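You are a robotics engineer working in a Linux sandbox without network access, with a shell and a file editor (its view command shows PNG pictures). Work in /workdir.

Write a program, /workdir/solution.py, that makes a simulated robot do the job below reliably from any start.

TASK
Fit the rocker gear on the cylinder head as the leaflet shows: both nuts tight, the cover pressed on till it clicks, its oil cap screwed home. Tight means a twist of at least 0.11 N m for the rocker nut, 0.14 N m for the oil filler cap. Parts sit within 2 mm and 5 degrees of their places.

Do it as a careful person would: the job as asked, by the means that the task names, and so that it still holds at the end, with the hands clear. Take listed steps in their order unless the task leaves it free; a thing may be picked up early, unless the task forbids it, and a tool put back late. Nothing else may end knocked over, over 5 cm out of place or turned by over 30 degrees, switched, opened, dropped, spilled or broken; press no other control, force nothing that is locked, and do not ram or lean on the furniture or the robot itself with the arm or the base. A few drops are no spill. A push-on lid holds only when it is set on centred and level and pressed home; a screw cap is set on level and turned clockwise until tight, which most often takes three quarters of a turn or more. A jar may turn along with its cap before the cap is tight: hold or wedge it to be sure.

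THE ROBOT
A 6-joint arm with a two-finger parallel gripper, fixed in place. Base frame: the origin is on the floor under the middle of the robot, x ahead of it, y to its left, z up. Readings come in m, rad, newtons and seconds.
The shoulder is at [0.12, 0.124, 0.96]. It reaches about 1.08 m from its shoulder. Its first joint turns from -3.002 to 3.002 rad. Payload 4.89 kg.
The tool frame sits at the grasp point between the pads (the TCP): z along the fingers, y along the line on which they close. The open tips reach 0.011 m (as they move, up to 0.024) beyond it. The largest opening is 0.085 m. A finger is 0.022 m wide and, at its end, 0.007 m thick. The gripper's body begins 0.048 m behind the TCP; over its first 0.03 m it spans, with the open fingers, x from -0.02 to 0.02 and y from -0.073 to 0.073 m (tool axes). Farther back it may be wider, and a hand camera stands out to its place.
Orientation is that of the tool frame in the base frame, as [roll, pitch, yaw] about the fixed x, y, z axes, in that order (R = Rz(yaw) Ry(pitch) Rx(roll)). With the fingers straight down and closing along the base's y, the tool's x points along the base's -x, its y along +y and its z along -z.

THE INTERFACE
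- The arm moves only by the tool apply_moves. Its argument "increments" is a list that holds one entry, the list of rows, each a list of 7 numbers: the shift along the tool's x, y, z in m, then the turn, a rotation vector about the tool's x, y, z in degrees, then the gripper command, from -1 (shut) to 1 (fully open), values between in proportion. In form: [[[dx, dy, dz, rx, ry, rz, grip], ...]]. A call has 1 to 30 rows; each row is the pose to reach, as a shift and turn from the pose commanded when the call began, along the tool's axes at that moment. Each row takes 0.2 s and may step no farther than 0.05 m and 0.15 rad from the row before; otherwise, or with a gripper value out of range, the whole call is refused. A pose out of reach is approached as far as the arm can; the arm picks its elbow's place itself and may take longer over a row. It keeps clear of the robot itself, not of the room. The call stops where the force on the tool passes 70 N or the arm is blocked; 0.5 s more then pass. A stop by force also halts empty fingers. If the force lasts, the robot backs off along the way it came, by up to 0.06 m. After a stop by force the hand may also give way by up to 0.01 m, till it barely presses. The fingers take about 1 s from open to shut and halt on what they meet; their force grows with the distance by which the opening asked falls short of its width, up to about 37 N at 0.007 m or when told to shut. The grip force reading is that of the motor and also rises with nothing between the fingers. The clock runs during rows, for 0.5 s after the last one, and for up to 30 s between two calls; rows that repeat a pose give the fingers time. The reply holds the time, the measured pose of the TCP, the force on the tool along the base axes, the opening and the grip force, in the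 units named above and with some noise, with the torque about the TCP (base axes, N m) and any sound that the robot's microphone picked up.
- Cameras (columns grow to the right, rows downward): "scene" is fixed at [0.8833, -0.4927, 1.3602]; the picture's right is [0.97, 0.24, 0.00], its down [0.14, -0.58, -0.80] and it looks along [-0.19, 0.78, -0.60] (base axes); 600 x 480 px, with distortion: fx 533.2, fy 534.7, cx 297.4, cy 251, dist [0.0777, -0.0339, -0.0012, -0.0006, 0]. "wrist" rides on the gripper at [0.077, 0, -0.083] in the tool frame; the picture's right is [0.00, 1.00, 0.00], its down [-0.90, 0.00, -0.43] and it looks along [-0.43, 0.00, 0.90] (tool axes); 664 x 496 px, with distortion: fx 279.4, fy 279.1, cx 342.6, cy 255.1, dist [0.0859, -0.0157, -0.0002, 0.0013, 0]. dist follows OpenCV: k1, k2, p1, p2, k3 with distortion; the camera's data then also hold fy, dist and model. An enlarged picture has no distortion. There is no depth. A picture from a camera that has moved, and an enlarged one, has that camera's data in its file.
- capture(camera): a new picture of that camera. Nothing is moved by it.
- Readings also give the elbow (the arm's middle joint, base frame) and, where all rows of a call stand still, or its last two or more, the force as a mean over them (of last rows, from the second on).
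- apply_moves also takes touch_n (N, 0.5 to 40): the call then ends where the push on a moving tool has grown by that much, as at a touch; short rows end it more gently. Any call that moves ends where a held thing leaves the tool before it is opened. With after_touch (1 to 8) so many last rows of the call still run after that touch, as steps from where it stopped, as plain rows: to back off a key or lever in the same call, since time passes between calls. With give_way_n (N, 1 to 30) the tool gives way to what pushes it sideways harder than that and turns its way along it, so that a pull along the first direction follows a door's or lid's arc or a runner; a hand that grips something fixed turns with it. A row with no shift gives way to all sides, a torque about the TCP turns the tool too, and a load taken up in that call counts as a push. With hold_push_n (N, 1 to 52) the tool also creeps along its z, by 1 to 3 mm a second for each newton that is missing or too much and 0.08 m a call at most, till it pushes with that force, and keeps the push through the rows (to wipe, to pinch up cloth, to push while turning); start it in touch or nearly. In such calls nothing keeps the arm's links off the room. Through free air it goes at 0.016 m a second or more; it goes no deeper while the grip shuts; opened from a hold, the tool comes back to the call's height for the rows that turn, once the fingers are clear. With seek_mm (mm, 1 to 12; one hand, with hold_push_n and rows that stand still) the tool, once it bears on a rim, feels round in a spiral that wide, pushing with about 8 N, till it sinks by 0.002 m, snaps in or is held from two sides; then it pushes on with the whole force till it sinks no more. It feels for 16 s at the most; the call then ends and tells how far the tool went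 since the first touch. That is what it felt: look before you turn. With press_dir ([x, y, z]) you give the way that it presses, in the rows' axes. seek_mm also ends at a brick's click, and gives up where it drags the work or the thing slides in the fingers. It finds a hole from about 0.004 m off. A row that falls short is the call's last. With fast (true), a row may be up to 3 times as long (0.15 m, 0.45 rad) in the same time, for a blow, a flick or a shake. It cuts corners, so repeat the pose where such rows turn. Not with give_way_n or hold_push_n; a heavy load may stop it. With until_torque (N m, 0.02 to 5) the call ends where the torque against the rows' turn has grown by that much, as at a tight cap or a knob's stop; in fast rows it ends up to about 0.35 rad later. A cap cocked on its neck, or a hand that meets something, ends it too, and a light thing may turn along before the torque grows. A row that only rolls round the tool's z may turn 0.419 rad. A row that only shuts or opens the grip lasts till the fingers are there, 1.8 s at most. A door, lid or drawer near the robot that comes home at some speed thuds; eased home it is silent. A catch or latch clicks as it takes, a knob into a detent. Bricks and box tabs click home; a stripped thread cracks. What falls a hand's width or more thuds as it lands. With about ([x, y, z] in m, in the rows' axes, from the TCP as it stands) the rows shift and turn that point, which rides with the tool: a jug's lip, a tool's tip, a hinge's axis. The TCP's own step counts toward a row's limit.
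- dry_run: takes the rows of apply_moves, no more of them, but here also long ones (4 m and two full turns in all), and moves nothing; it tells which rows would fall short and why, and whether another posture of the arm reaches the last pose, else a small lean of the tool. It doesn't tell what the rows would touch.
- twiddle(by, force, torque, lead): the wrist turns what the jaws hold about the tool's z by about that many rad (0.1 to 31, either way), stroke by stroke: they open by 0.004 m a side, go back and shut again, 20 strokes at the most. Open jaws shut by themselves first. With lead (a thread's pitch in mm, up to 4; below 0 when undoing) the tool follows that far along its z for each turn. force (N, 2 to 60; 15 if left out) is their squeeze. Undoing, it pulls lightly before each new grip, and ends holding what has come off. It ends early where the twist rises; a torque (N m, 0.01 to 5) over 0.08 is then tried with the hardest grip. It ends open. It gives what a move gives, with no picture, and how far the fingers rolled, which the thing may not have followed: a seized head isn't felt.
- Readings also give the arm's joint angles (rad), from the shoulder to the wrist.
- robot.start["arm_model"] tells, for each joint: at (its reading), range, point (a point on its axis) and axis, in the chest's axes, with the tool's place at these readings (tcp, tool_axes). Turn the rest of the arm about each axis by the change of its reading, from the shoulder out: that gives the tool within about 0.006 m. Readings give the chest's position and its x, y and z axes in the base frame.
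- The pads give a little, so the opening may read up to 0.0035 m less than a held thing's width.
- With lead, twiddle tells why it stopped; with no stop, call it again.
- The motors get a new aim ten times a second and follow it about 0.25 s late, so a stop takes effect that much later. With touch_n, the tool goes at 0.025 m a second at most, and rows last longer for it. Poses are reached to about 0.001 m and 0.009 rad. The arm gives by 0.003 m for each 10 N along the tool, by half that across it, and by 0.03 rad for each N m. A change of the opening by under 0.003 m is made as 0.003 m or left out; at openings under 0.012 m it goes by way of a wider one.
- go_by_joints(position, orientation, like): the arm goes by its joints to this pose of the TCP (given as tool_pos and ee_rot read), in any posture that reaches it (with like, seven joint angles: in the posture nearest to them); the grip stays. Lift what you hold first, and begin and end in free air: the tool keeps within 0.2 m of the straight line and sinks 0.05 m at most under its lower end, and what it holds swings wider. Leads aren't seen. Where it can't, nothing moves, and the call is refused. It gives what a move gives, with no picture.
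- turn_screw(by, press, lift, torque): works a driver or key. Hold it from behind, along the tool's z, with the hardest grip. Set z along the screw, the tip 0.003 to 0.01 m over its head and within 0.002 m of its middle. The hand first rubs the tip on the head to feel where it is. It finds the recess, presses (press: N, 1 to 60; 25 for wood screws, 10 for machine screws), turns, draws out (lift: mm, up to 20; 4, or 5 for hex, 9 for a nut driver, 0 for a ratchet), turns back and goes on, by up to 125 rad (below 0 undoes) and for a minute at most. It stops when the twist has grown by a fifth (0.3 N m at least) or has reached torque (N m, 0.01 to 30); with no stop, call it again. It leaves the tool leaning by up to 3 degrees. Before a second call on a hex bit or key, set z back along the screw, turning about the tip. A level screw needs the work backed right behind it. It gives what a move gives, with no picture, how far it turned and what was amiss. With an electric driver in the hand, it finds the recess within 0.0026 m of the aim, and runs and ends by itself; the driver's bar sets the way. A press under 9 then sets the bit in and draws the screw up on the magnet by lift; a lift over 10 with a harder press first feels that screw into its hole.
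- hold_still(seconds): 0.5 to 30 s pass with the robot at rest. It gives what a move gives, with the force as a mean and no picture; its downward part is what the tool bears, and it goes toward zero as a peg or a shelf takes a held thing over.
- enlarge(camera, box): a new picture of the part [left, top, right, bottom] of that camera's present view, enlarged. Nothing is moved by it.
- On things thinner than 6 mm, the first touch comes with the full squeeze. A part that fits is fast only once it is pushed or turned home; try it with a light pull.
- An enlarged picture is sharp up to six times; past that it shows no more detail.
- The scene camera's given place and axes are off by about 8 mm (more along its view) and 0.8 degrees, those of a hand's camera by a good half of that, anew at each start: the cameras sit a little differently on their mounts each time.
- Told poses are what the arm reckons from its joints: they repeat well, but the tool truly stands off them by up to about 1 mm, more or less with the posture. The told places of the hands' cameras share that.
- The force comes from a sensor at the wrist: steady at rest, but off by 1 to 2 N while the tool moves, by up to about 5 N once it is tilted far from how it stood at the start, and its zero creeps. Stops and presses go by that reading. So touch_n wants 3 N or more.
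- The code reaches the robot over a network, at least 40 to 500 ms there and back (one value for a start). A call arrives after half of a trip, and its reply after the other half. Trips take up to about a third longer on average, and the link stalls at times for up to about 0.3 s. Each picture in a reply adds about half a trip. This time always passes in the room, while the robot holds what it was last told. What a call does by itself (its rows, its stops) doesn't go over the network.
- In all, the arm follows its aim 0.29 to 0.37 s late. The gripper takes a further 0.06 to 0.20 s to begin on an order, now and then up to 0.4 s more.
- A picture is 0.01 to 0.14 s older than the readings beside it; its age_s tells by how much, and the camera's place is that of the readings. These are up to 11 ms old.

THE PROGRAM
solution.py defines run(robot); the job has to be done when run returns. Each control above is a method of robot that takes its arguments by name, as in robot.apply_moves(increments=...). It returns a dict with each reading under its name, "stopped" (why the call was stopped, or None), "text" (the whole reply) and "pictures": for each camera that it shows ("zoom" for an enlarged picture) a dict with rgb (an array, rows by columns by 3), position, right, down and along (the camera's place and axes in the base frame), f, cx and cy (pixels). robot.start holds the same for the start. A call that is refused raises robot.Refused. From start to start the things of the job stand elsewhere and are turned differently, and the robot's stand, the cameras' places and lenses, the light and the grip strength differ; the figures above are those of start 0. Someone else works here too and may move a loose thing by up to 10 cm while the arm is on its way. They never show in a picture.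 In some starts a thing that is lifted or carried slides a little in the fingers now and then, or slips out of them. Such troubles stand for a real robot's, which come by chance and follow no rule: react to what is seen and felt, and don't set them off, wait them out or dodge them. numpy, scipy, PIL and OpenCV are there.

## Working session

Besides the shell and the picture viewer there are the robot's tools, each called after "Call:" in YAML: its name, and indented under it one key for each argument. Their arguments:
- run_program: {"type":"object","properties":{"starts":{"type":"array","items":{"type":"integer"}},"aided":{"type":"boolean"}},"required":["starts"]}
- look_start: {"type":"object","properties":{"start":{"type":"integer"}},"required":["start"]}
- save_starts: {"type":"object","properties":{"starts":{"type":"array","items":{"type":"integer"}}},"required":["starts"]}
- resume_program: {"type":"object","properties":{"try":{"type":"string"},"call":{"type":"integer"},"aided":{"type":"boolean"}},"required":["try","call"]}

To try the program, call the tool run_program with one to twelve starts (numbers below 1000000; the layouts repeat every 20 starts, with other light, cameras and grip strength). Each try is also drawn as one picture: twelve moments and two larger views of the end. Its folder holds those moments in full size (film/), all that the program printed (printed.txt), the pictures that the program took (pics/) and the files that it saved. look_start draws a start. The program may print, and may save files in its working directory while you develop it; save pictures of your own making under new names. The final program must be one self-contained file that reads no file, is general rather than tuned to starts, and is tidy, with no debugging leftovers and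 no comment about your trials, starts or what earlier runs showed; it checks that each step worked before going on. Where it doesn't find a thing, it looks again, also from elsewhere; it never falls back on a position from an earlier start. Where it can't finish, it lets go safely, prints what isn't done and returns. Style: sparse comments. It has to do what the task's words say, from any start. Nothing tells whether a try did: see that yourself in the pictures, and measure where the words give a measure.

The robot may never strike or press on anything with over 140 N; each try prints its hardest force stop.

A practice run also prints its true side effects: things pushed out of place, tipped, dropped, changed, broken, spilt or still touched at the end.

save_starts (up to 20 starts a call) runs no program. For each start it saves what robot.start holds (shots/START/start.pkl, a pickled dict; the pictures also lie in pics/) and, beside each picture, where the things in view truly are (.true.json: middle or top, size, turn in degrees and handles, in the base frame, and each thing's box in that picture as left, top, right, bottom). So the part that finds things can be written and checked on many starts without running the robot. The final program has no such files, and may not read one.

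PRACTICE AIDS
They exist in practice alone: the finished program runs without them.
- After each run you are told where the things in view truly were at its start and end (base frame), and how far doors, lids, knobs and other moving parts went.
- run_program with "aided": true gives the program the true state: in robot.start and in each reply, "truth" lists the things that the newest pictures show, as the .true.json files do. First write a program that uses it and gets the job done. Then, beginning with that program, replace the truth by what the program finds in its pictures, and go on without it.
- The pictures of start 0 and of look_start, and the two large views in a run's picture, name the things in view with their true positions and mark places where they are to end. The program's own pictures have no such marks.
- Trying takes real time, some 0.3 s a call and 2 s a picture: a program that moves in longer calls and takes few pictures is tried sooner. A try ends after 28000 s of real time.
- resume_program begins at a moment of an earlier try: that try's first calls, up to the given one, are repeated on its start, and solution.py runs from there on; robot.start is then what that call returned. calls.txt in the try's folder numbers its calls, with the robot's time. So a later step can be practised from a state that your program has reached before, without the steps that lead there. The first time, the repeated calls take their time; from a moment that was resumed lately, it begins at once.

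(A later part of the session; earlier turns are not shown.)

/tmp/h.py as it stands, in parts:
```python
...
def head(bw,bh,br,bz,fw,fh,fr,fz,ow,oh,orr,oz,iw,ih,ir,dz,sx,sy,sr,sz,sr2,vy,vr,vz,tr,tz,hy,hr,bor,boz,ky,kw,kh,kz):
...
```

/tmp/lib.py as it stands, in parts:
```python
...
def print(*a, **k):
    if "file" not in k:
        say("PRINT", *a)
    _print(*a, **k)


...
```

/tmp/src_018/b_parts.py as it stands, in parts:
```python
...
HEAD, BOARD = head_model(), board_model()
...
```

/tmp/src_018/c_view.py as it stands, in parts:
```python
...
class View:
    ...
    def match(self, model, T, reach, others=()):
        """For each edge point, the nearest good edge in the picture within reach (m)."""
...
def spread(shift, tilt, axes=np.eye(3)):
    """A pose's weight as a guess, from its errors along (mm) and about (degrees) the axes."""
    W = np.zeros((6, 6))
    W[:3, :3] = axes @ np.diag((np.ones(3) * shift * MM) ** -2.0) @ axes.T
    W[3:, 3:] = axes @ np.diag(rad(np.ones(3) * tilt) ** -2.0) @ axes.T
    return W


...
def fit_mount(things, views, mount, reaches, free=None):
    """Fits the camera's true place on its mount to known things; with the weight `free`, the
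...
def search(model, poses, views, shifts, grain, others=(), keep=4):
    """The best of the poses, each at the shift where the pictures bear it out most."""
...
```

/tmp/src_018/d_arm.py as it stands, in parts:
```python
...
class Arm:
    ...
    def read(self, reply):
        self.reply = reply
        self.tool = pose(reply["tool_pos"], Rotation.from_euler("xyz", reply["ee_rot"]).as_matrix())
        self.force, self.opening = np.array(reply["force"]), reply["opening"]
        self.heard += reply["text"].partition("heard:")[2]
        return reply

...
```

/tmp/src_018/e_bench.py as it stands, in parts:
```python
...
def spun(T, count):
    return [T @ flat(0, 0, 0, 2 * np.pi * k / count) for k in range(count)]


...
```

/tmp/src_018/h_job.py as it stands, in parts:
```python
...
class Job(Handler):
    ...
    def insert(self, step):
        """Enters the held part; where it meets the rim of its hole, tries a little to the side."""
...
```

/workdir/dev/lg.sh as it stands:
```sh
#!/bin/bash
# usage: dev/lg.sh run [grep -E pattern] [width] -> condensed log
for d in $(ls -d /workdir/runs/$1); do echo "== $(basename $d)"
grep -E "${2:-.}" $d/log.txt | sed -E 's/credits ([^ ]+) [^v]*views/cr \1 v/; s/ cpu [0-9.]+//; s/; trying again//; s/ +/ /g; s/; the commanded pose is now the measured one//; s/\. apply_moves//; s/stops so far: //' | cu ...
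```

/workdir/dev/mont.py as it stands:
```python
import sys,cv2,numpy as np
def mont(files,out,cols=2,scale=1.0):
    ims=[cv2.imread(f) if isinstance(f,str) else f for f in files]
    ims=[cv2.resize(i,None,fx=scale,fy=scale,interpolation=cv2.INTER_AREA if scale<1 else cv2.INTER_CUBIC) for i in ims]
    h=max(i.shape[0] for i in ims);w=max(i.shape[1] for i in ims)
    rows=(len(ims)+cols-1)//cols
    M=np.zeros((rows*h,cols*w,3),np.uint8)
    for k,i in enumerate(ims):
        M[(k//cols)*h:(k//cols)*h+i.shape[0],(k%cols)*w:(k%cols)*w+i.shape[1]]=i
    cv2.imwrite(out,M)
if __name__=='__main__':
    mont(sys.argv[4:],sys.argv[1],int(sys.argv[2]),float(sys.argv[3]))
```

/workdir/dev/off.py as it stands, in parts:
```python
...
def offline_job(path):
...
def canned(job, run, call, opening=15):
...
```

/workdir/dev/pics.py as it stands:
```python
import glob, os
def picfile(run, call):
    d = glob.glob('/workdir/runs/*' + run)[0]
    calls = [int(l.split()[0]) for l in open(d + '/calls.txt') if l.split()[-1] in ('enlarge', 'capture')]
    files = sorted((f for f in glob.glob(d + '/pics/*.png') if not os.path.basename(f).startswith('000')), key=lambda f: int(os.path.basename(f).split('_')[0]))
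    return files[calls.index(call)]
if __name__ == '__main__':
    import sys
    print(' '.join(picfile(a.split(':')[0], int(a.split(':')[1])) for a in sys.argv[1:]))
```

View /tmp/a.jpg

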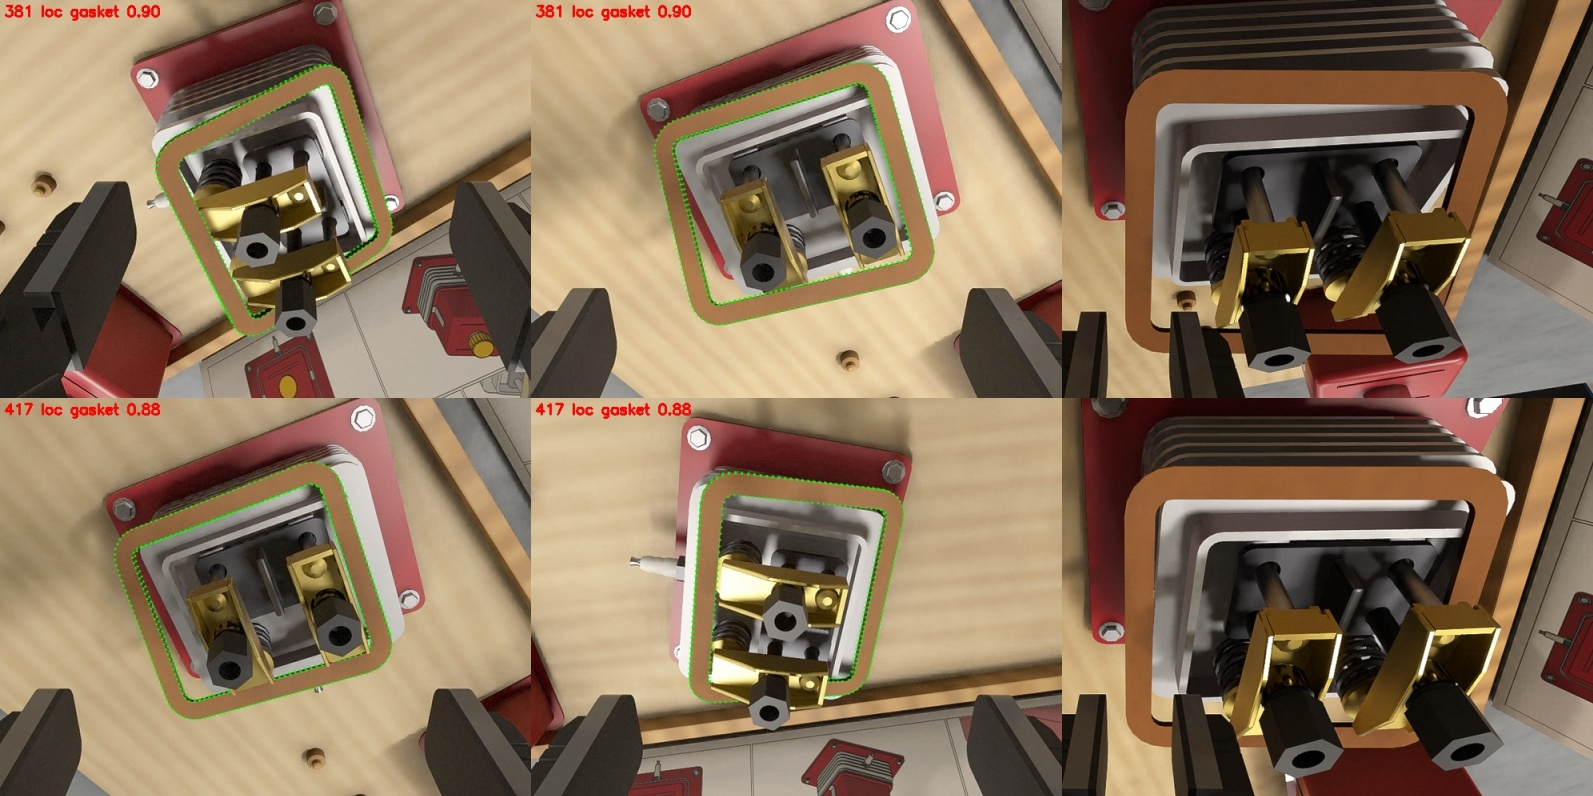

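```bash
cd /workdir && grep -H "SLID" runs/01[0-49]_*/log.txt runs/00[6-9]_*/log.txt 2>/dev/null | sed -E 's/runs\///; s/\/log.txt//; s/q \[[^]]*\]//; s/ +/ /g' | cut -c1-150 | head -30; echo; grep -H -B1 "held thing left" runs/01[0-49]_*/log.txt | sed -E 's/runs\///; s/\/log.txt//; s/ +/ /g' | cut -c1-170 | grep -v '^--' | head -50; grep -H "sight" runs/019_*/log.txt runs/014_*/log.txt | python3 -c "
import sys,re
for l in sys.stdin:
    m=re.search(r'moved\(tool\) \[([^]]*)\]',l); v=[float(x) for x in m.group(1).split()]
    if max(map(abs,v[:3]))>1.5 or max(map(abs,v[3:]))>2.5: print(l.split('/')[1], l.split(':')[1].split(' q ')[0], v)
" | head -30
```

```text
012_start42:[177 415s] sight SLID ARM n 617 moved(tool) [-1.3 0.4 0.34 0.08 -3.64 0.09] true-est [-0.4 -0. 1.8] yaw -116.0 tilt 0 cpu 0.4
012_start42:[326 794s] sight SLID NUT n 176 moved(tool) [-0.6 0.45 2.47 0.21 0.27 0.21] true-est [ 0.8 -0. 1. ] yaw -101.0 tilt 0 cpu 0.2
012_start47:[158 383s] sight SLID ARM n 582 moved(tool) [-0.16 0.07 2.05 -0.38 -1.27 -0.09] true-est [ 0. -0. 0.3] yaw -84.0 tilt 0 cpu 0.4
013_start41:[124 327s] sight SLID ROD n 169 moved(tool) [ 2.47 0.29 -3.68 -0.18 -2.16 0.52] head [ 0.08 -0.13 -0.02 -0. ] true-est [-3.3 -3.2 -1.4] ya
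013_start41:[197 511s] sight SLID ROD n 170 moved(tool) [ -0.99 -0.04 6.57 0.02 -13.57 -0.1 ] true-est [ 1.5 -1.5 4.7] yaw -135.0 tilt 0 cpu 0.2
013_start41:[487 1247s] sight SLID BALL n 130 moved(tool) [-1.38 -0.1 1.03 0.06 -2.23 -0.01] true-est [-1.1 -0. 1.4] yaw 8.0 tilt 0 cpu 0.2
013_start43:[876 2733s] sight SLID COVER n 482 moved(tool) [ 0.14 -0.34 6.27 -0.03 0.37 -0.5 ] true-est [ 0. -0.3 -0.1] yaw -50.0 tilt 0 cpu 0.3
013_start44:[751 1838s] sight SLID BALL n 110 moved(tool) [-2.25 0.02 7.26 0.03 18.45 -0.08] true-est [-7. 0.9 2.3] yaw 63.0 tilt 19 cpu 0.2
013_start44:[1758 4517s] sight SLID COVER n 494 moved(tool) [ 1.75 0.06 4.46 -0. 0.75 1.62] head [ 0.01 -0.22 -0.04 0.01] true-est [ 1.6 0.3 -1.1] yaw
013_start44:[1764 4525s] sight SLID COVER n 500 moved(tool) [-1.37 0.07 0.88 -0.06 -0.52 2.77] head [ 0.04 -0. 0.04 0. ] true-est [ 0.3 -0.4 -0.7] yaw
013_start44:[1987 4978s] sight SLID CAP n 252 moved(tool) [-0.06 -0.05 1.86 0.05 0.25 0.01] head [-0.07 -0.12 0.02 0. ] true-est [ 0.7 -0.1 -0. ] yaw 
013_start44:[2179 5426s] sight SLID CAP n 248 moved(tool) [-1.32 0.09 2.24 0.06 1.56 -0.04] true-est [ 0.3 -1.1 0.4] yaw 98.0 tilt 0 cpu 0.2
013_start46:[581 1382s] sight SLID BALL n 81 moved(tool) [ -3.26 0.07 4.59 0.01 -11.59 0.14] true-est [2.1 1.5 3.3] yaw -83.0 tilt 80 cpu 0.2
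013_start46:[711 1850s] sight SLID BALL n 93 moved(tool) [-0.31 -0.07 -0.49 -0.02 -2.34 0.08] true-est [0.1 0.1 0.6] yaw 90.0 tilt 90 cpu 0.2
013_start46:[1531 3752s] sight SLID CAP n 262 moved(tool) [-0.75 -0.04 1. 0.03 1.78 -0.02] true-est [-0.9 0.2 1.8] yaw 30.0 tilt 2 cpu 0.2
013_start46:[1672 4084s] sight SLID CAP n 251 moved(tool) [-0.3 -0.02 0.63 0.11 2.36 0.01] true-est [ 0.8 -0.4 1.6] yaw -156.0 tilt 2 cpu 0.2
014_start49:[171 407s] sight SLID BALL n 121 moved(tool) [-2.45 -0.12 2.59 -0.01 -2.73 0. ] head [-0.15 0.21 0. 0.01] true-est [-2. 1.8 2.5] yaw -49.0
014_start49:[178 417s] sight SLID BALL n 123 moved(tool) [-0.1 0.01 -1.07 -0.09 -4.9 -0.06] head [-0.09 -0.11 0. 0. ] true-est [-1.2 1.5 1.3] yaw -43.
014_start52:[38 131s] sight SLID PLATE n 337 moved(tool) [ 2.37 -0.08 3.98 0.01 8.35 -0.23] true-est [-0. 0.4 0.6] yaw -150.0 tilt 8 cpu 0.3
014_start52:[347 1179s] sight SLID CAP n 298 moved(tool) [-0.42 0. 0.49 0.13 2.94 0.21] true-est [-0.1 0.3 1.2] yaw 141.0 tilt 2 cpu 0.3
019_start82:[247 712s] sight SLID BALL n 121 moved(tool) [-0.76 -0.1 3.66 -0.11 -2.11 -0.01] true-est [-0.8 -0.6 0.6] yaw -64.0 tilt 0 cpu 0.2
019_start82:[468 1495s] sight SLID CAP n 253 moved(tool) [ 0.19 -0.12 0.55 -0.2 3.41 0.06] true-est [-0.1 -0.7 1. ] yaw -31.0 tilt 2 cpu 0.2
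019_start83:[188 421s] sight SLID BALL n 128 moved(tool) [-2.47 -0.03 2.76 -0.05 -2.67 -0.02] head [0.18 0.37 0. 0.01] true-est [-0.6 1.8 2.8] yaw -66
019_start83:[218 480s] sight SLID BALL n 128 moved(tool) [-0.67 0.03 0.71 -0. -1.99 -0. ] true-est [ 0.1 -0. 0.8] yaw -21.0 tilt 0 cpu 0.1
019_start84:[325 1014s] sight SLID GASKET n 354 moved(tool) [ 1.68 -0.16 -0.38 -0.13 0.2 -0.3 ] true-est [ 1.1 0.9 -2.4] yaw 38.0 tilt 0 cpu 0.2
019_start89:[132 371s] sight SLID ROD n 172 moved(tool) [-1.93 -0.21 2.16 0.19 2.35 -0.7 ] true-est [-3.8 1.2 0.3] yaw -76.0 tilt 2 cpu 0.1

012_start42-[274 664s] picked o 16.00 g 25 in hand (0.11 0.00 34.25 | 90.0 155.9 0.0) shows ['nut 0.61/75', 'nut 0.60/58', 'nut 0.95/268']
012_start42:[275 664s] . apply_moves {} F [ 0.4 -0.4 -0.2] Mz 0.000 o 8.8 g 0 stopped in row 3: the held thing left the tool; the commanded pose is now the measured one
012_start42-[288 698s] close_in False off [0.11 0.56 0.01]
012_start42:[290 700s] . apply_moves {} F [ 0.1 -0.2 0.2] Mz -0.020 o 8.0 g 0 stopped in row 6: the held thing left the tool; the commanded pose is now the measured one
012_start42-[354 978s] close_in False off [-0.36 -0.27 -0.09]
012_start42:[356 980s] . apply_moves {} F [ 0.1 -0.7 -0.3] Mz -0.010 o 8.5 g 0 stopped in row 5: the held thing left the tool; the commanded pose is now the measured one
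012_start47-[36 104s] picked o 4.00 g 35 in hand (4.95 -0.00 33.39 | -122.0 122.0 -10.7) shows ['plate 0.85/275', 'gasket 0.85/472', 'pushrod 0.78/66', 'pushrod 0.35/10',
012_start47:[37 104s] . apply_moves {} F [ 0.3 0.8 -0.7] Mz 0.010 o 0.0 g 31 heard: thud | stopped in row 13: the held thing left the tool; the commanded pose is now the 
013_start41-[692 1973s] close_in False off [ 0.25 0.42 -0.19]
013_start41:[693 1973s] . apply_moves {'touch_n': 3} F [ 0.6 0.1 -0.2] Mz -0.020 o 0.0 g 35 stopped in row 5: the held thing left the tool; the commanded pose is now the 
013_start44-[601 1526s] . apply_moves {} F [-0.1 -0.2 1.1] Mz 0.030 o 20.5 g 43 hardest press of base, trunk or arm so far: 110 N | stops so far: 3
013_start44:[602 1528s] . apply_moves {} F [ 0.2 -0.2 1.3] Mz -0.030 o 11.6 g 0 hardest press of base, trunk or arm so far: 110 N | stops so far: 3 | stopped in row 6: th
013_start44-[1104 3096s] picked o 15.80 g 28 in hand (-0.04 0.00 34.13 | 90.0 155.9 0.0) shows ['cover 0.81/149', 'nut 0.96/276']
013_start44:[1105 3096s] . apply_moves {} F [0.3 0.1 0.3] Mz -0.010 o 8.3 g 0 hardest press of base, trunk or arm so far: 110 N | stops so far: 3 | stopped in row 8: the 
013_start44-[2055 5138s] picked o 37.60 g 42 in hand (-0.24 0.00 27.78 | 23.5 178.5 0.0) shows ['cap 0.65/266']
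013_start44:[2056 5138s] . apply_moves {} F [-0.6 -0.5 0.4] Mz -0.020 o 30.4 g 0 hardest press of base, trunk or arm so far: 110 N | stops so far: 3 | stopped in row 6: t
013_start44-[2279 5655s] picked o 38.30 g 41 in hand (0.21 0.00 28.36 | 23.5 178.5 0.0) shows ['cap 0.65/266']
013_start44:[2280 5655s] . apply_moves {} F [-0.3 0.2 0.6] Mz -0.050 o 30.4 g 0 hardest press of base, trunk or arm so far: 110 N | stops so far: 3 | stopped in row 9: th
013_start44-[2299 5702s] picked o 38.00 g 41 in hand (-0.17 0.00 28.02 | 23.5 178.5 0.0) shows ['cap 0.64/304']
013_start44:[2300 5702s] . apply_moves {} F [-0.2 0.9 1.2] Mz -0.010 o 30.4 g 0 hardest press of base, trunk or arm so far: 110 N | stops so far: 3 | stopped in row 6: th
013_start46-[908 2567s] close_in False off [0.01 0.01 0.12]
013_start46:[909 2567s] . apply_moves {'touch_n': 3} F [0.8 0.4 1.4] Mz -0.030 o 0.0 g 33 stopped in row 12: the held thing left the tool; the commanded pose is now the m
014_start48-[34 108s] close_in False off [-0.09 0.31 0.13]
014_start48:[36 110s] . apply_moves {} F [-0.4 0.3 -0.1] Mz 0.000 o 0.0 g 32 stopped in row 5: the held thing left the tool; the commanded pose is now the measured one
014_start48-[320 1036s] sight GASKET q [0.90 0.90 0.60 0.90 0.55 0.76] n 364 moved(tool) [ 0.01 -0.01 -0.04 -0.01 -0.02 -0. ] head [-0.08 0.24 -0.07 0. ] true-est [-0.5 0
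014_start48:[321 1036s] . apply_moves {'touch_n': 6} F [ 0.5 0.1 -0.2] Mz 0.000 o 0.0 g 36 stopped in row 2: the held thing left the tool; the commanded pose is now the m
019_start86-[367 1268s] picked o 8.90 g 43 in hand (0.61 44.10 22.85 | 0.0 180.0 0.0)
019_start86:[368 1268s] . apply_moves {} F [ 0. -0.2 0.1] Mz 0.030 o 0.0 g 33 stopped in row 21: the held thing left the tool; the commanded pose is now the measured one
019_start89-[67 186s] picked o 6.60 g 39 in hand (-0.35 0.00 91.93 | 90.0 -155.9 -0.0)
019_start89:[68 186s] . apply_moves {} F [ 0.3 0.1 -0.3] Mz 0.030 o 0.0 g 30 stopped in row 6: the held thing left the tool; the commanded pose is now the measured one
019_start89-[440 1171s] close_in False off [ 0.22 -0.52 -0.1 ]
019_start89:[442 1173s] . apply_moves {} F [ 0.4 0.1 -0.5] Mz 0.000 o 7.7 g 0 stopped in row 5: the held thing left the tool; the commanded pose is now the measured one
019_start82 [247 712s] sight SLID BALL [-0.76, -0.1, 3.66, -0.11, -2.11, -0.01]
019_start82 [468 1495s] sight SLID CAP [0.19, -0.12, 0.55, -0.2, 3.41, 0.06]
019_start83 [188 421s] sight SLID BALL [-2.47, -0.03, 2.76, -0.05, -2.67, -0.02]
019_start84 [325 1014s] sight SLID GASKET [1.68, -0.16, -0.38, -0.13, 0.2, -0.3]
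019_start89 [132 371s] sight SLID ROD [-1.93, -0.21, 2.16, 0.19, 2.35, -0.7]
014_start49 [171 407s] sight SLID BALL [-2.45, -0.12, 2.59, -0.01, -2.73, 0.0]
014_start49 [178 417s] sight SLID BALL [-0.1, 0.01, -1.07, -0.09, -4.9, -0.06]
014_start52 [38 131s] sight SLID PLATE [2.37, -0.08, 3.98, 0.01, 8.35, -0.23]
014_start52 [347 1179s] sight SLID CAP [-0.42, 0.0, 0.49, 0.13, 2.94, 0.21]
```

```bash
cd /workdir && cat > dev/steps.py <<'E'
import sys,re,glob
for d in sorted(sum((glob.glob('/workdir/runs/'+a) for a in sys.argv[1:]),[])):
    L=open(d+'/log.txt').read().splitlines()
    t=[(int(re.match(r'\[\d+ (\d+)s',l).group(1)), l) for l in L if '=====' in l or 'END real' in l]
    n=lambda s:sum(s in l for l in L)
    print(d.split('/')[-1], ' '.join('%s:%d'%(a[1].split()[3],b[0]-a[0]) for a,b in zip(t,t[1:])), '| seek',n('SEEK'),'notshown',n('NOT SHOWN'),'notseated',n('NOT SEATED'),'v3',n('views 3'),'print',n('PRINT'),'nothread',n('catch_thread False'), 'crash', n('CRASH'))
E
python3 dev/steps.py '019*'; dev/lg.sh '019_start82' . 170 | awk '/===== 4/{f=1} /===== 5/{f=0} f' | head -30;  dev/lg.sh '019_start8[2-9]' 'NOT S|LOOKS OFF' 170
```

```text
019_start81 0:1084 | seek 1 notshown 1 notseated 0 v3 1 print 9 nothread 0 crash 0
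019_start82 0:91 1:66 2:75 3:79 4:303 5:58 6:76 7:268 8:220 9:66 10:74 11:141 | seek 1 notshown 1 notseated 0 v3 8 print 0 nothread 0 crash 0
019_start83 0:87 1:62 2:63 3:57 4:56 5:57 6:62 7:223 8:220 9:60 10:71 11:137 | seek 0 notshown 0 notseated 0 v3 0 print 0 nothread 0 crash 0
019_start84 0:101 1:64 2:65 3:64 4:62 5:55 6:61 7:219 8:223 9:64 10:96 11:147 | seek 0 notshown 0 notseated 0 v3 2 print 0 nothread 0 crash 0
019_start85 0:89 1:65 2:63 3:56 4:61 5:58 6:58 7:216 8:217 9:61 10:75 11:133 | seek 0 notshown 0 notseated 0 v3 1 print 0 nothread 0 crash 0
019_start86 0:92 1:65 2:65 3:66 4:319 5:58 6:60 7:222 8:224 9:447 | seek 2 notshown 1 notseated 0 v3 7 print 9 nothread 0 crash 0
019_start87 0:93 1:65 2:64 3:59 4:72 5:57 6:58 7:221 8:317 9:70 10:75 11:122 | seek 0 notshown 0 notseated 0 v3 0 print 0 nothread 0 crash 0
019_start88 0:95 1:70 2:71 3:67 4:67 5:62 6:65 7:223 8:277 9:69 10:84 11:129 | seek 0 notshown 0 notseated 0 v3 0 print 0 nothread 0 crash 0
019_start89 0:92 1:620 2:68 3:110 4:70 5:60 6:60 7:337 8:215 9:67 10:80 11:135 | seek 4 notshown 0 notseated 0 v3 9 print 8 nothread 0 crash 0
[149 369s] ===== 4 rocker arm
[154 378s] NOT SHOWN rocker nut 0.11/103 [ 2.26 -2.28 -0.06 -0.09 0.36 0.24] true-est [-22.3 48.8 -2.8] yaw -47.0 tilt 90
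[160 392s] locate rocker nut False q 0.13/0.01 cr 0.04@90 v 3 at [ 355.1 -216.9 -4.4] yaw -134.5 tilt 90.0 true-est [-13.5 46.6 0.1] yaw -47.0 tilt 90
[165 420s] by_guess rocker nut [] []
[165 420s] by_change rocker nut [] []
[165 420s] by_change rocker nut 2.00 0.60 (362.90 -203.03 -4.07 | 74.3 1.3 -1.6) true-est [-22.3 48.8 -2.8] yaw -47.0 tilt 90
[171 438s] locate rocker nut False q 0.06/0.02 cr 0.03@180 v 3 at [ 351.5 -218.1 -2. ] yaw -75.5 tilt 180.0 true-est [-10.1 45. -2.3] yaw -47.0 tilt 90
[177 479s] locate rocker nut False q 0.33/0.15 cr 0.22@174 v 3 at [250.9 43.3 9.4] yaw -155.3 tilt 173.8 true-est [ 37.4 -39.1 -0.7] yaw 70.0 tilt 0
[179 495s] by_colour rocker nut 0.85 0.85 0.83 0.81 0.80 (388.14 -223.85 -4.06 | -0.7 131.6 122.6) true-est [-38.6 68.2 0.4] yaw -47.0 tilt 90
[185 513s] locate rocker nut False q 0.16/0.07 cr 0.10@107 v 3 at [ 400.3 -219.9 0.9] yaw 15.4 tilt 107.1 true-est [-43.3 80.7 -5.2] yaw -47.0 tilt 90
[192 548s] locate rocker nut False q 0.10/0.07 cr 0.08@180 v 3 at [ 415.8 -227.1 -2.7] yaw -52.0 tilt 180.0 true-est [-49.2 96.7 -1.6] yaw -47.0 tilt 90
[199 585s] locate rocker nut False q 0.24/0.04 cr 0.09@78 v 3 at [ 433.7 -226.3 -2.8] yaw 30.4 tilt 78.4 true-est [-62.5 108.8 -1.5] yaw -47.0 tilt 90
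[201 604s] by_colour rocker nut 1.43 0.87 0.60 0.52 (315.16 -182.94 -4.11 | 94.3 -4.4 1.1) true-est [-2.3 0.9 0.6] yaw -47.0 tilt 90
[205 618s] locate rocker nut True q 0.80/0.75 cr 0.78@90 v 2 at [ 313.5 -193.1 -4.5] yaw -46.7 tilt 90.0 true-est [-0.8 0.4 0.2] yaw -47.0 tilt 90
[205 618s] SEEK rocker nut True
[209 629s] locate rocker arm True q 0.77/0.66 cr 0.71@0 v 2 at [ 303.9 -115.2 7.7] yaw -157.8 tilt 0.0 true-est [-1.1 -0.4 0. ] yaw -158.0 tilt 0
[209 629s] plan (0.00 0.00 29.06 | 127.3 -127.3 -0.0) w 20.0 spare 8 lean 0/0 roll 0.92/0.42 stretch 0.813
[214 642s] close_in False off [ 0.17 -0.09 0.73]
[216 646s] picked o 20.30 g 43 in hand (0.24 0.00 29.69 | 127.3 -127.3 -0.0)
[218 652s] sight ARM q [0.80 0.60 0.62 0.80 0.80] n 684 moved(tool) [-0.01 -0.18 -0.03 -0.45 -0.25 -0.34] true-est [0.2 0.2 0.1] yaw -115.0 tilt 0
[220 655s] sight ARM q [0.78 0.58 0.78 0.77 0.79 0.76] n 618 moved(tool) [-0.01 -0.01 -0. -0.13 -0.1 0.02] head [-0.2 0.25 0.04 0. ] true-est [-0.2 0.3 0.5] yaw -116.0 ti
[224 662s] close_in False off [-0.32 0.16 -0.12]
[225 665s] lower to 17.0 -> 17.18 False xy off [-0.02 -0.09]
[226 668s] lower to -3.0 -> -0.52 False xy off [-0.07 -0.04]
[229 672s] SEATED rocker arm views 1 q 0.79/0.77 n 744 off [-0.63 0.2 1.29 -0.61 1.87 -0.11] true-est [ 0.2 -0. -0.9] yaw -116.0 tilt 0
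[229 672s] CHECKPOINT 5 MB 303
== 019_start82
[154 378s] NOT SHOWN rocker nut 0.11/103 [ 2.26 -2.28 -0.06 -0.09 0.36 0.24] true-est [-22.3 48.8 -2.8] yaw -47.0 tilt 90
== 019_start83
[141 327s] LOOKS OFF rocker arm 0.62/314 [ 0.47 -0.71 -0.81 -2.44 -3.15 0.11] true-est [-0.2 0.5 1.6] yaw 130.0 tilt 0
[200 440s] LOOKS OFF rocker arm 0.57/292 [-1.02 -0.6 1.07 0.08 0.49 0.05] true-est [0.2 0.3 1.3] yaw 130.0 tilt 0
[232 502s] LOOKS OFF guide plate 0.53/177 [ 0.26 -1.39 -0.52 -2.8 -2.9 -0.21] true-est [ 0.2 0.6 -0.3] yaw -50.0 tilt 0
[235 509s] LOOKS OFF rocker arm 0.62/313 [-0.17 -0.44 -0.23 -2.88 -0.31 0.32] true-est [0.6 0.8 0.3] yaw 130.0 tilt 0
[374 1076s] LOOKS OFF gasket 0.81/57 [-0.55 0.63 0.06 -0.07 0.18 -0.09] true-est [ 1.6 -0.6 -0.9] yaw -50.0 tilt 0
== 019_start84
[150 355s] LOOKS OFF guide plate 0.73/178 [ 0.26 -0.59 -1.91 1.78 -0.55 0.6 ] true-est [ 1.4 -0.3 -2.7] yaw -142.0 tilt 0
[151 355s] LOOKS OFF pushrod 0.65/40 [ 1.57 0.31 -0.04 0.48 -0.8 0.01] true-est [ 0.8 -0.6 -2.1] yaw -124.0 tilt 0
[274 752s] LOOKS OFF rocker arm 0.78/366 [-0.64 0.92 2.14 -2.24 -5.58 -0.07] true-est [ 0.5 1.9 -2.8] yaw 38.0 tilt 0
[339 1038s] LOOKS OFF gasket 0.84/400 [0.03 0.25 2.96 0.51 3.32 0.08] true-est [ 2.1 0.7 -3.3] yaw 38.0 tilt 0
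[382 1135s] LOOKS OFF gasket 0.04/5 [ 0.74 -0.59 0.01 0.02 0.01 -0.12] true-est [ 1. 0.4 -2.3] yaw 38.0 tilt 0
== 019_start85
== 019_start86
[145 355s] NOT SHOWN rocker nut 0.03/104 [-1.34 -2.02 -0.01 0.01 -0.01 0.14] true-est [-12. 118.6 14.5] yaw -31.0 tilt 0
== 019_start87
== 019_start88
[83 232s] LOOKS OFF guide plate 0.74/266 [-0.18 -0.33 0.58 1.45 2.42 0.19] true-est [ 0. -0.4 -0.8] yaw 0.0 tilt 0
== 019_start89
[97 271s] LOOKS OFF guide plate 0.73/271 [ 0.03 -0.11 -1.73 -1.29 -0.38 -0.25] true-est [ 0.5 -0.1 -0.4] yaw -48.0 tilt 0
```

```bash
cd /workdir && cat src/c_view.py; grep -h calibrated runs/01[2-5]*/log.txt | sed -E 's/ cpu.*//' | cut -c1-150 | awk '{print $5,$6,$7,"z",$15}' | column -c 160
```

```text
# ---------------------------------------------------------------- pictures and edge fitting

def hidden(points, eye, things):
    hid = np.zeros(len(points), bool)
    for model, place in things:
        if hid.all():
            break
        back = inv(place)
        rest, origin = apply(back, points[~hid]), apply(back, eye)
        centre = rest.mean(0)
        ray = origin - centre
        nearest = centre + ray * np.clip((model.middle - centre) @ ray / (ray @ ray), 0, 1)
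        if norm(nearest - model.middle) < model.radius + norm(rest - centre, axis=1).max():
            hid[~hid] = model.hides(rest, origin, model.halo)
    return hid


class View:
    """A picture with its camera; `mount` corrects the camera's told pose."""

    def __init__(self, picture, mount=None):
        self.rgb = picture["rgb"]
        self.size = np.array(self.rgb.shape[1::-1])
        axes = np.array([picture["right"], picture["down"], picture["along"]], float).T
        self.told = pose(picture["position"], Rotation.from_matrix(axes).as_matrix())
        self.f = np.array([picture["f"], picture.get("fy", picture["f"])])
        self.c = np.array([picture["cx"], picture["cy"]])
        self.dist = np.array(picture.get("dist", np.zeros(5)), float)
        self.tool, self.framed, self.hand = None, None, []
        self.slopes, self.maps = {}, {}
        self.correct(np.eye(4) if mount is None else mount)

    def correct(self, mount):
        self.T = self.told @ mount
        self.eye = self.T[:3, 3]

    def project(self, points, T=None):
        T = self.T if T is None else T
        q = (np.asarray(points) - T[:3, 3]) @ T[:3, :3]
        xy = q[..., :2] / np.maximum(q[..., 2:], 1e-3)
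        if self.dist.any():
            k1, k2, p1, p2, _ = self.dist
            x, y = xy[..., 0], xy[..., 1]
            r2 = np.minimum(x * x + y * y, 3.0)
            k = 1 + k1 * r2 + k2 * r2 * r2
            xy = np.stack([x * k + 2 * p1 * x * y + p2 * (r2 + 2 * x * x),
                           y * k + p1 * (r2 + 2 * y * y) + 2 * p2 * x * y], -1)
        return xy * self.f + self.c

    def motion(self, points):
        """How each point's pixel moves as the point shifts along x, y and z."""
        return (self.project(points[:, None] + 1e-5 * np.eye(3)) - self.project(points)[:, None]).swapaxes(1, 2) / 1e-5

    def rays(self, pixels):
        xy = (np.asarray(pixels, float).reshape(-1, 1, 2) - self.c) / self.f
        if self.dist.any():
            xy = cv2.undistortPoints(xy, np.eye(3), self.dist)
        return np.c_[xy[:, 0], np.ones(len(xy))] @ self.T[:3, :3].T

    def on_level(self, pixels, z):
        rays = self.rays(pixels)
        return self.eye + rays * ((z - self.eye[2]) / np.minimum(rays[:, 2], -1e-3))[:, None]

    def within(self, pixels, border=3):
        return ((pixels > border) & (pixels < self.size - 1 - border)).all(-1)

    def scale(self, point):
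        return self.f[0] / max((point - self.eye) @ self.T[:3, 2], 0.05)

    def only(self, mask):
        """This view with all but the mask blurred away."""
        view, keep = copy(self), cv2.GaussianBlur(cv2.dilate(mask, np.ones((9, 9))), (0, 0), 2)[..., None]
        view.rgb, view.slopes, view.maps = keep * self.rgb + (1 - keep) * cv2.GaussianBlur(self.rgb, (0, 0), 8), {}, {}
        return view

    def slope(self, blur):
        """Colour gradients of the picture's logarithm, scaled so that a step gives its height."""
        if blur not in self.slopes:
            image = np.log(cv2.GaussianBlur(self.rgb.astype(np.float32), (0, 0), blur) + 25)
            gain = 2.5 * np.hypot(blur, 0.9) / 8
            self.slopes[blur] = [cv2.Sobel(image, cv2.CV_32F, k, 1 - k) * np.float32(gain) for k in (1, 0)]
        return self.slopes[blur]

    def edge_strength(self, pixels, normals, blur):
        """How strong an edge runs square to the normals at the pixels (points by steps by 2)."""
        gx, gy = (cv2.remap(g, pixels.astype(np.float32), None, cv2.INTER_LINEAR) for g in self.slope(blur))
        nx, ny = normals[:, 0, None, None], normals[:, 1, None, None]
        across = norm(gx * nx + gy * ny, axis=-1)
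        along = norm(gy * nx - gx * ny, axis=-1)
        return across, across * np.clip(1.15 - 1.6 * along / (across + 1e-6), 0, 1)

    def outline(self, model, T, others=(), step=None):
        """The model's visible edge points with their pixels and their normals in the picture."""
        points, ways = model.edge_points(apply(inv(T), self.eye), step)
        world = apply(T, points)
        pixels = self.project(world)
        keep = self.within(pixels)
        keep[keep] = ~hidden(world[keep], self.eye, list(others) + self.hand)
        ahead = self.project(world + 1e-4 * ways @ T[:3, :3].T) - pixels
        length = norm(ahead, axis=1)
        keep &= length > 0.3e-4 * self.scale(apply(T, model.middle))
        return points[keep], pixels[keep], ahead[keep][:, ::-1] * (1, -1) / length[keep, None]

    def match(self, model, T, reach, others=()):
        """For each edge point, the nearest good edge in the picture within reach (m)."""
        scale = self.scale(apply(T, model.middle))
        reach = max(reach * scale, 2.5)
        blur = 0.8 if reach < 9 else 1.5 if reach < 22 else 2.5
        points, pixels, normals = self.outline(model, T, others, max(model.step, 2.5 / scale))
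        if not len(points):
            return points, normals, np.zeros(0), np.zeros(0)
        steps = np.linspace(-reach, reach, 2 * int(min(reach * 1.5, 24)) + 1)
        raw, good = self.edge_strength(pixels[:, None] + steps[:, None] * normals[:, None], normals, blur)
        peak = (raw[:, 1:-1] >= raw[:, :-2]) & (raw[:, 1:-1] > raw[:, 2:])
        good = good[:, 1:-1]
        merit = peak * good / (good + 0.15) * np.exp(-1.2 * (steps[1:-1] / reach) ** 2)
        k, rows = merit.argmax(1), np.arange(len(points))
        before, at, after = raw[rows, k], raw[rows, k + 1], raw[rows, k + 2]
        fine = np.clip(0.5 * (before - after) / np.minimum(before - 2 * at + after, -1e-9), -0.5, 0.5)
        offset = steps[k + 1] + fine * (steps[1] - steps[0])
        weight = np.clip((good[rows, k] - 0.03) / 0.09, 0, 1) * peak[rows, k]
        return points, normals / scale, weight, offset / scale

    def edge_maps(self, shrink):
        """For eight directions, where edges run that way, in the picture made smaller by shrink."""
        if shrink not in self.maps:
            size = np.round(self.size / shrink).astype(int)
            image = cv2.resize(self.rgb.astype(np.float32), tuple(size), interpolation=cv2.INTER_AREA)
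            image = np.log(cv2.GaussianBlur(image, (0, 0), 0.6) + 25)
            gx, gy = (cv2.Scharr(image, cv2.CV_32F, k, 1 - k) / 14 for k in (1, 0))
            a, b = (gx * gx - gy * gy).sum(2), (2 * gx * gy).sum(2)
            height, way = np.sqrt(np.hypot(a, b)), np.arctan2(b, a)
            height = np.maximum(height - 0.5 * cv2.blur(height, (5, 5)) - 0.015, 0)
            height = height / (height + 0.06)
            maps = np.zeros((8, size[1] + 2, size[0] + 2), np.float32)
            for k in range(8):
                m = height * np.maximum(np.cos(way - k * np.pi / 4), 0).astype(np.float32) ** 2
                m = cv2.GaussianBlur(cv2.dilate(m, np.ones((3, 3))), (0, 0), 0.9)
                maps[k, 1:-1, 1:-1] = m - 0.6 * cv2.blur(m, (17, 17))
            self.maps[shrink] = maps, size / self.size
        return self.maps[shrink]

    def slide(self, model, T, shifts, grain, others):
        """The summed edge evidence for the model at each shift, and the number of points summed."""
        points, pixels, normals = self.outline(model, T, others, max(model.length.sum() / 260, grain))
        if not len(points):
            return np.zeros(len(shifts)), 0
        world = apply(T, points)
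        maps, zoom = self.edge_maps(max(1.0, round(grain * self.scale(world.mean(0)) / 0.75) / 2))
        moves = (self.motion(world) * zoom[:, None]).astype(np.float32) @ shifts.T.astype(np.float32)
        u, v = (moves + ((pixels + 0.5) * zoom + 1).astype(np.float32)[..., None]).astype(int).swapaxes(0, 1)
        way = np.rint(np.arctan2(normals[:, 1], normals[:, 0]) * 8 / np.pi).astype(int) % 8
        return maps[way[:, None], v.clip(0, maps.shape[1] - 1), u.clip(0, maps.shape[2] - 1)].sum(0), len(pixels)


# quality: the share of the edge points that lie on edges; weakest: that share for the direction in which it is least
Fit = namedtuple("Fit", "T quality weakest points")


def spread(shift, tilt, axes=np.eye(3)):
    """A pose's weight as a guess, from its errors along (mm) and about (degrees) the axes."""
    W = np.zeros((6, 6))
    W[:3, :3] = axes @ np.diag((np.ones(3) * shift * MM) ** -2.0) @ axes.T
    W[3:, 3:] = axes @ np.diag(rad(np.ones(3) * tilt) ** -2.0) @ axes.T
    return W


FREE = spread(20, 30)


def edge_equations(view, model, T, reach, others):
    points, normals, weight, offset = view.match(model, T, reach, others)
    world = apply(T, points)
    pull = (view.motion(world) * normals[..., None]).sum(1)
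    near = max(model.rough, 1.0 / view.scale(apply(T, model.middle)))
    good = weight * np.exp(-0.5 * (offset / near) ** 2)
    return world, pull, offset, weight * min(1, 300 / max(len(points), 1)), good


def solve(J, offset, weight, reach, W, away):
    x = np.zeros(J.shape[1])
    for _ in range(4):
        w = weight / (1 + ((J @ x - offset) / (0.4 * reach)) ** 2) ** 2 / (0.2 * MM + 0.3 * reach) ** 2
        x = np.linalg.solve(J.T @ (J * w[:, None]) + W, J.T @ (w * offset) + W @ away)
    return x


def fit(model, T, views, W=FREE, others=(), reaches=(2, 1.4, 1, 0.7, 0.5, 0.4), guess=None):
    """Moves the model till its edges lie on those in the pictures; guess pulls with weight W."""
    guess = T if guess is None else guess
    for reach in np.array(reaches) * MM:
        world, pull, offset, weight, good = map(np.concatenate, zip(*[edge_equations(v, model, T, reach, others) for v in views]))
        J = np.c_[pull, np.cross(world - T[:3, 3], pull)]
        T = nudged(T, solve(J, offset, weight, reach, W, gap(T, guess)))
    quality = good.sum() / max(len(good), 25)
    shares = np.linalg.solve(pull.T @ pull + 3 * np.eye(3), pull.T @ (pull * good[:, None]) + 3 * quality * np.eye(3))
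    return Fit(T, quality, np.linalg.eigvals(shares).real.min(), len(good))


def fit_mount(things, views, mount, reaches, free=None):
    """Fits the camera's true place on its mount to known things; with the weight `free`, the
    first thing's pose too."""
    things = list(things)
    start = things[0][1]
    W = np.zeros((12, 12))
    W[:6, :6], W[6:, 6:] = spread(0.01, 0.001) if free is None else free, spread(10, 1)
    for reach in np.array(reaches) * MM:
        rows, quality = [], []
        for view in views:
            view.correct(mount)
            for k, (model, T) in enumerate(things):
                world, pull, offset, weight, good = edge_equations(view, model, T, reach, things[:k] + things[k + 1:])
                axes = view.told[:3, :3]
                rows.append(np.c_[pull * (k == 0), np.cross(world - T[:3, 3], pull) * (k == 0),
                                  -pull @ axes, -np.cross(world - view.eye, pull) @ axes, offset, weight])
                if k == 0:
                    quality.append(good.sum() / max(len(good), 25))
        rows = np.vstack(rows)
        x = solve(rows[:, :12], rows[:, 12], rows[:, 13], reach, W,
                  np.r_[gap(things[0][1], start), gap(mount, np.eye(4))])
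        things[0], mount = (things[0][0], nudged(things[0][1], x[:6])), nudged(mount, x[6:])
    for view in views:
        view.correct(mount)
    return mount, things[0][1], quality


def grid(x, y, z, step, axes=np.eye(3)):
    """Shifts of up to x, y, z mm along the axes."""
    spans = [np.arange(-int(r / s), int(r / s) + 1) * s for r, s in zip((x, y, z), np.ones(3) * step)]
    return np.stack(np.meshgrid(*spans), -1).reshape(-1, 3) * MM @ axes.T


def search(model, poses, views, shifts, grain, others=(), keep=4):
    """The best of the poses, each at the shift where the pictures bear it out most."""
    found = []
    for T in poses:
        sums, counts = zip(*[view.slide(model, T, shifts, grain * MM, others) for view in views])
        score = sum(sums) / (sum(counts) + 12 * len(views))
        found.append((score.max(), moved(T, shifts[score.argmax()])))
    return sorted(found, key=lambda f: -f[0])[:keep]bash: column: command not found
```

```bash
cd /workdir && cat > /tmp/t6.py <<'E'
import sys
exec(open('/workdir/dev/off.py').read())
class Done(Exception): pass
def calib_views(run):
    d=glob.glob('/workdir/runs/'+run)[0]
    job=offline_job(d+'/cp_0.pkl')
    calls=[int(l.split()[0]) for l in open(d+'/calls.txt') if l.split()[-1] in('enlarge','capture')]
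    import re
    n=int(re.search(r'\[(\d+) \d+s\] calibrated',open(d+'/log.txt').read()).group(1))
    cs=[c for c in calls if c<=n][-8:]
    return job,[canned(job,run,c,85) for c in cs]
if __name__=='__main__':
  for run in sys.argv[1:]:
    job,views=calib_views(run)
    out=[]
    for T in spun(job.head,2):
        t=time.process_time()
        m,h,q=fit_mount([(HEAD,T)],views,job.arm.mount,(2,1.4,1,.7,.5,.4,.4,.3),spread(20,(.2,.2,5)))
        out.append('%s z %.2f q %s med %.2f'%((m[:3,3]*1e3).round(1),h[2,3]*1e3,np.round(q,2),np.median(q)))
    print(run,(job.arm.mount[:3,3]*1e3).round(1),'%.2f'%(job.head[2,3]*1e3),'\n  '+'\n  '.join(out), '%.1f'%(time.process_time()-t))
E
python3 /tmp/t6.py 019_start8{1,2,3,4,6}; grep -h calibrated runs/01[2-5]*/log.txt | sed -E 's/.*True \(([^|]*)\|.*head \(([^|]*)\|.*/\1 \2/' | awk '{printf "%s/%s  ", $3, $6}'
```

```text
019_start81 [-3.8  0.5 -0.6] 731.47 
  [-3.9  0.5 -0.6] z 731.52 q [0.58 0.62 0.6  0.58 0.6  0.56 0.62 0.66] med 0.60
  [-3.9  0.6 -0.6] z 731.55 q [0.74 0.8  0.81 0.84 0.77 0.83 0.85 0.8 ] med 0.80 0.6
019_start82 [-1.   5.2  2.9] 732.11 
  [-1.1  5.1  2.9] z 732.08 q [0.67 0.73 0.71 0.79 0.75 0.86 0.72 0.77] med 0.74
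  [-1.3  5.4  2.9] z 732.15 q [0.51 0.58 0.49 0.51 0.53 0.58 0.52 0.62] med 0.53 0.7
019_start83 [ 1.   0.4 -5.5] 731.60 
  [ 1.   0.4 -5.5] z 731.53 q [0.59 0.71 0.72 0.81 0.56 0.45 0.77 0.75] med 0.71
  [ 0.6  0.3 -5.2] z 731.23 q [0.43 0.57 0.54 0.44 0.51 0.3  0.58 0.61] med 0.53 0.6
019_start84 [  0.8  -4.1 -13.5] 734.15 
  [  0.2  -3.8 -13.6] z 734.42 q [0.7  0.7  0.8  0.81 0.76 0.44 0.78 0.78] med 0.77
  [  0.1  -3.9 -13.6] z 734.36 q [0.51 0.59 0.61 0.57 0.5  0.39 0.57 0.65] med 0.57 0.6
019_start86 [-1.7  1.5 -1. ] 732.56 
  [-1.7  1.5 -1. ] z 732.55 q [0.75 0.8  0.82 0.84 0.77 0.7  0.82 0.81] med 0.80
  [-1.7  1.4 -0.9] z 732.52 q [0.56 0.66 0.62 0.62 0.51 0.6  0.6  0.64] med 0.61 0.6
-2.10/731.74  -0.30/731.66  7.14/731.75  10.78/732.15  5.00/731.41  0.04/731.53  -5.99/732.42  4.14/731.98  3.06/732.26  -4.13/732.34  -3.46/732.20  4.68/731.47  -5.04/731.47  8.00/732.06  -1.54/731.45  -8.88/731.91  -2.04/730.64  -5.21/732.01  -5.65/732.30  10.47/731.71  -2.14/731.34  
```

```bash
cd /workdir && dev/lg.sh '019_start8[26]' 'by_colour rocker nut' 150 | grep -E '==|^\[2[0-9] '; python3 - <<'E'
import sys; sys.path.insert(0,'dev')
from pics import picfile
from mont import mont
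import glob
f=[picfile('019_start82',7),picfile('019_start86',7)]+glob.glob('runs/019_start82/ov0154*')+glob.glob('runs/019_start86/ov0145*')
print(f); mont(f,'/tmp/a.jpg',2,1)
E
```

```text
== 019_start82
[23 58s] by_colour rocker nut 0.96 0.74 0.66 (-482.91 -223.03 -3.83 | 4.7 -128.8 -117.8) true-est [ 578. -548.4 0.6] yaw -47.0 tilt 90
[23 58s] by_colour rocker nut 1.58 0.89 0.53 (305.10 44.36 -0.14 | 0.9 0.3 56.8) true-est [-1.6 -1.4 -0.7] yaw 70.0 tilt 0
[23 58s] by_colour rocker nut 1.57 1.09 0.91 0.87 (306.14 42.96 -0.04 | 0.9 -2.7 55.6) true-est [-0.9 0.2 -0.8] yaw 70.0 tilt 0
[23 58s] by_colour rocker nut 0.96 0.74 0.66 (-482.91 -223.03 -3.83 | 4.7 -128.8 -117.8) true-est [ 578. -548.4 0.6] yaw -47.0 tilt 90
[23 58s] by_colour rocker nut 0.89 0.77 0.53 (188.07 -202.39 -4.06 | 74.6 0.5 -0.4) true-est [101. -75.1 -2.7] yaw -47.0 tilt 90
[23 58s] by_colour rocker nut 1.09 0.91 0.87 0.78 (362.90 -203.03 -4.07 | 74.3 1.3 -1.6) true-est [-22.3 48.8 -2.8] yaw -47.0 tilt 90
== 019_start86
[23 58s] by_colour rocker nut 0.96 0.92 0.54 0.51 (-478.93 -203.47 -4.11 | 85.1 6.0 3.8) true-est [ 605.7 -500.9 11.6] yaw -31.0 tilt 0
[23 58s] by_colour rocker nut 1.62 1.05 0.82 0.76 0.71 (323.76 4.48 0.04 | 1.0 0.1 44.3) true-est [-0.1 1.5 -1.1] yaw -61.0 tilt 0
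[23 58s] by_colour rocker nut 0.96 0.92 0.54 0.51 (-478.93 -203.47 -4.11 | 85.1 6.0 3.8) true-est [ 605.7 -500.9 11.6] yaw -31.0 tilt 0
[23 58s] by_colour rocker nut 1.05 0.82 0.76 0.71 0.71 (397.06 -222.05 -3.89 | -0.6 -140.3 -111.5) true-est [-12. 118.6 14.5] yaw -31.0 tilt 0
['/workdir/runs/019_start82/pics/009_zoom.png', '/workdir/runs/019_start86/pics/009_zoom.png', 'runs/019_start82/ov01544_notshown.jpg', 'runs/019_start86/ov01452_notshown.jpg']
```

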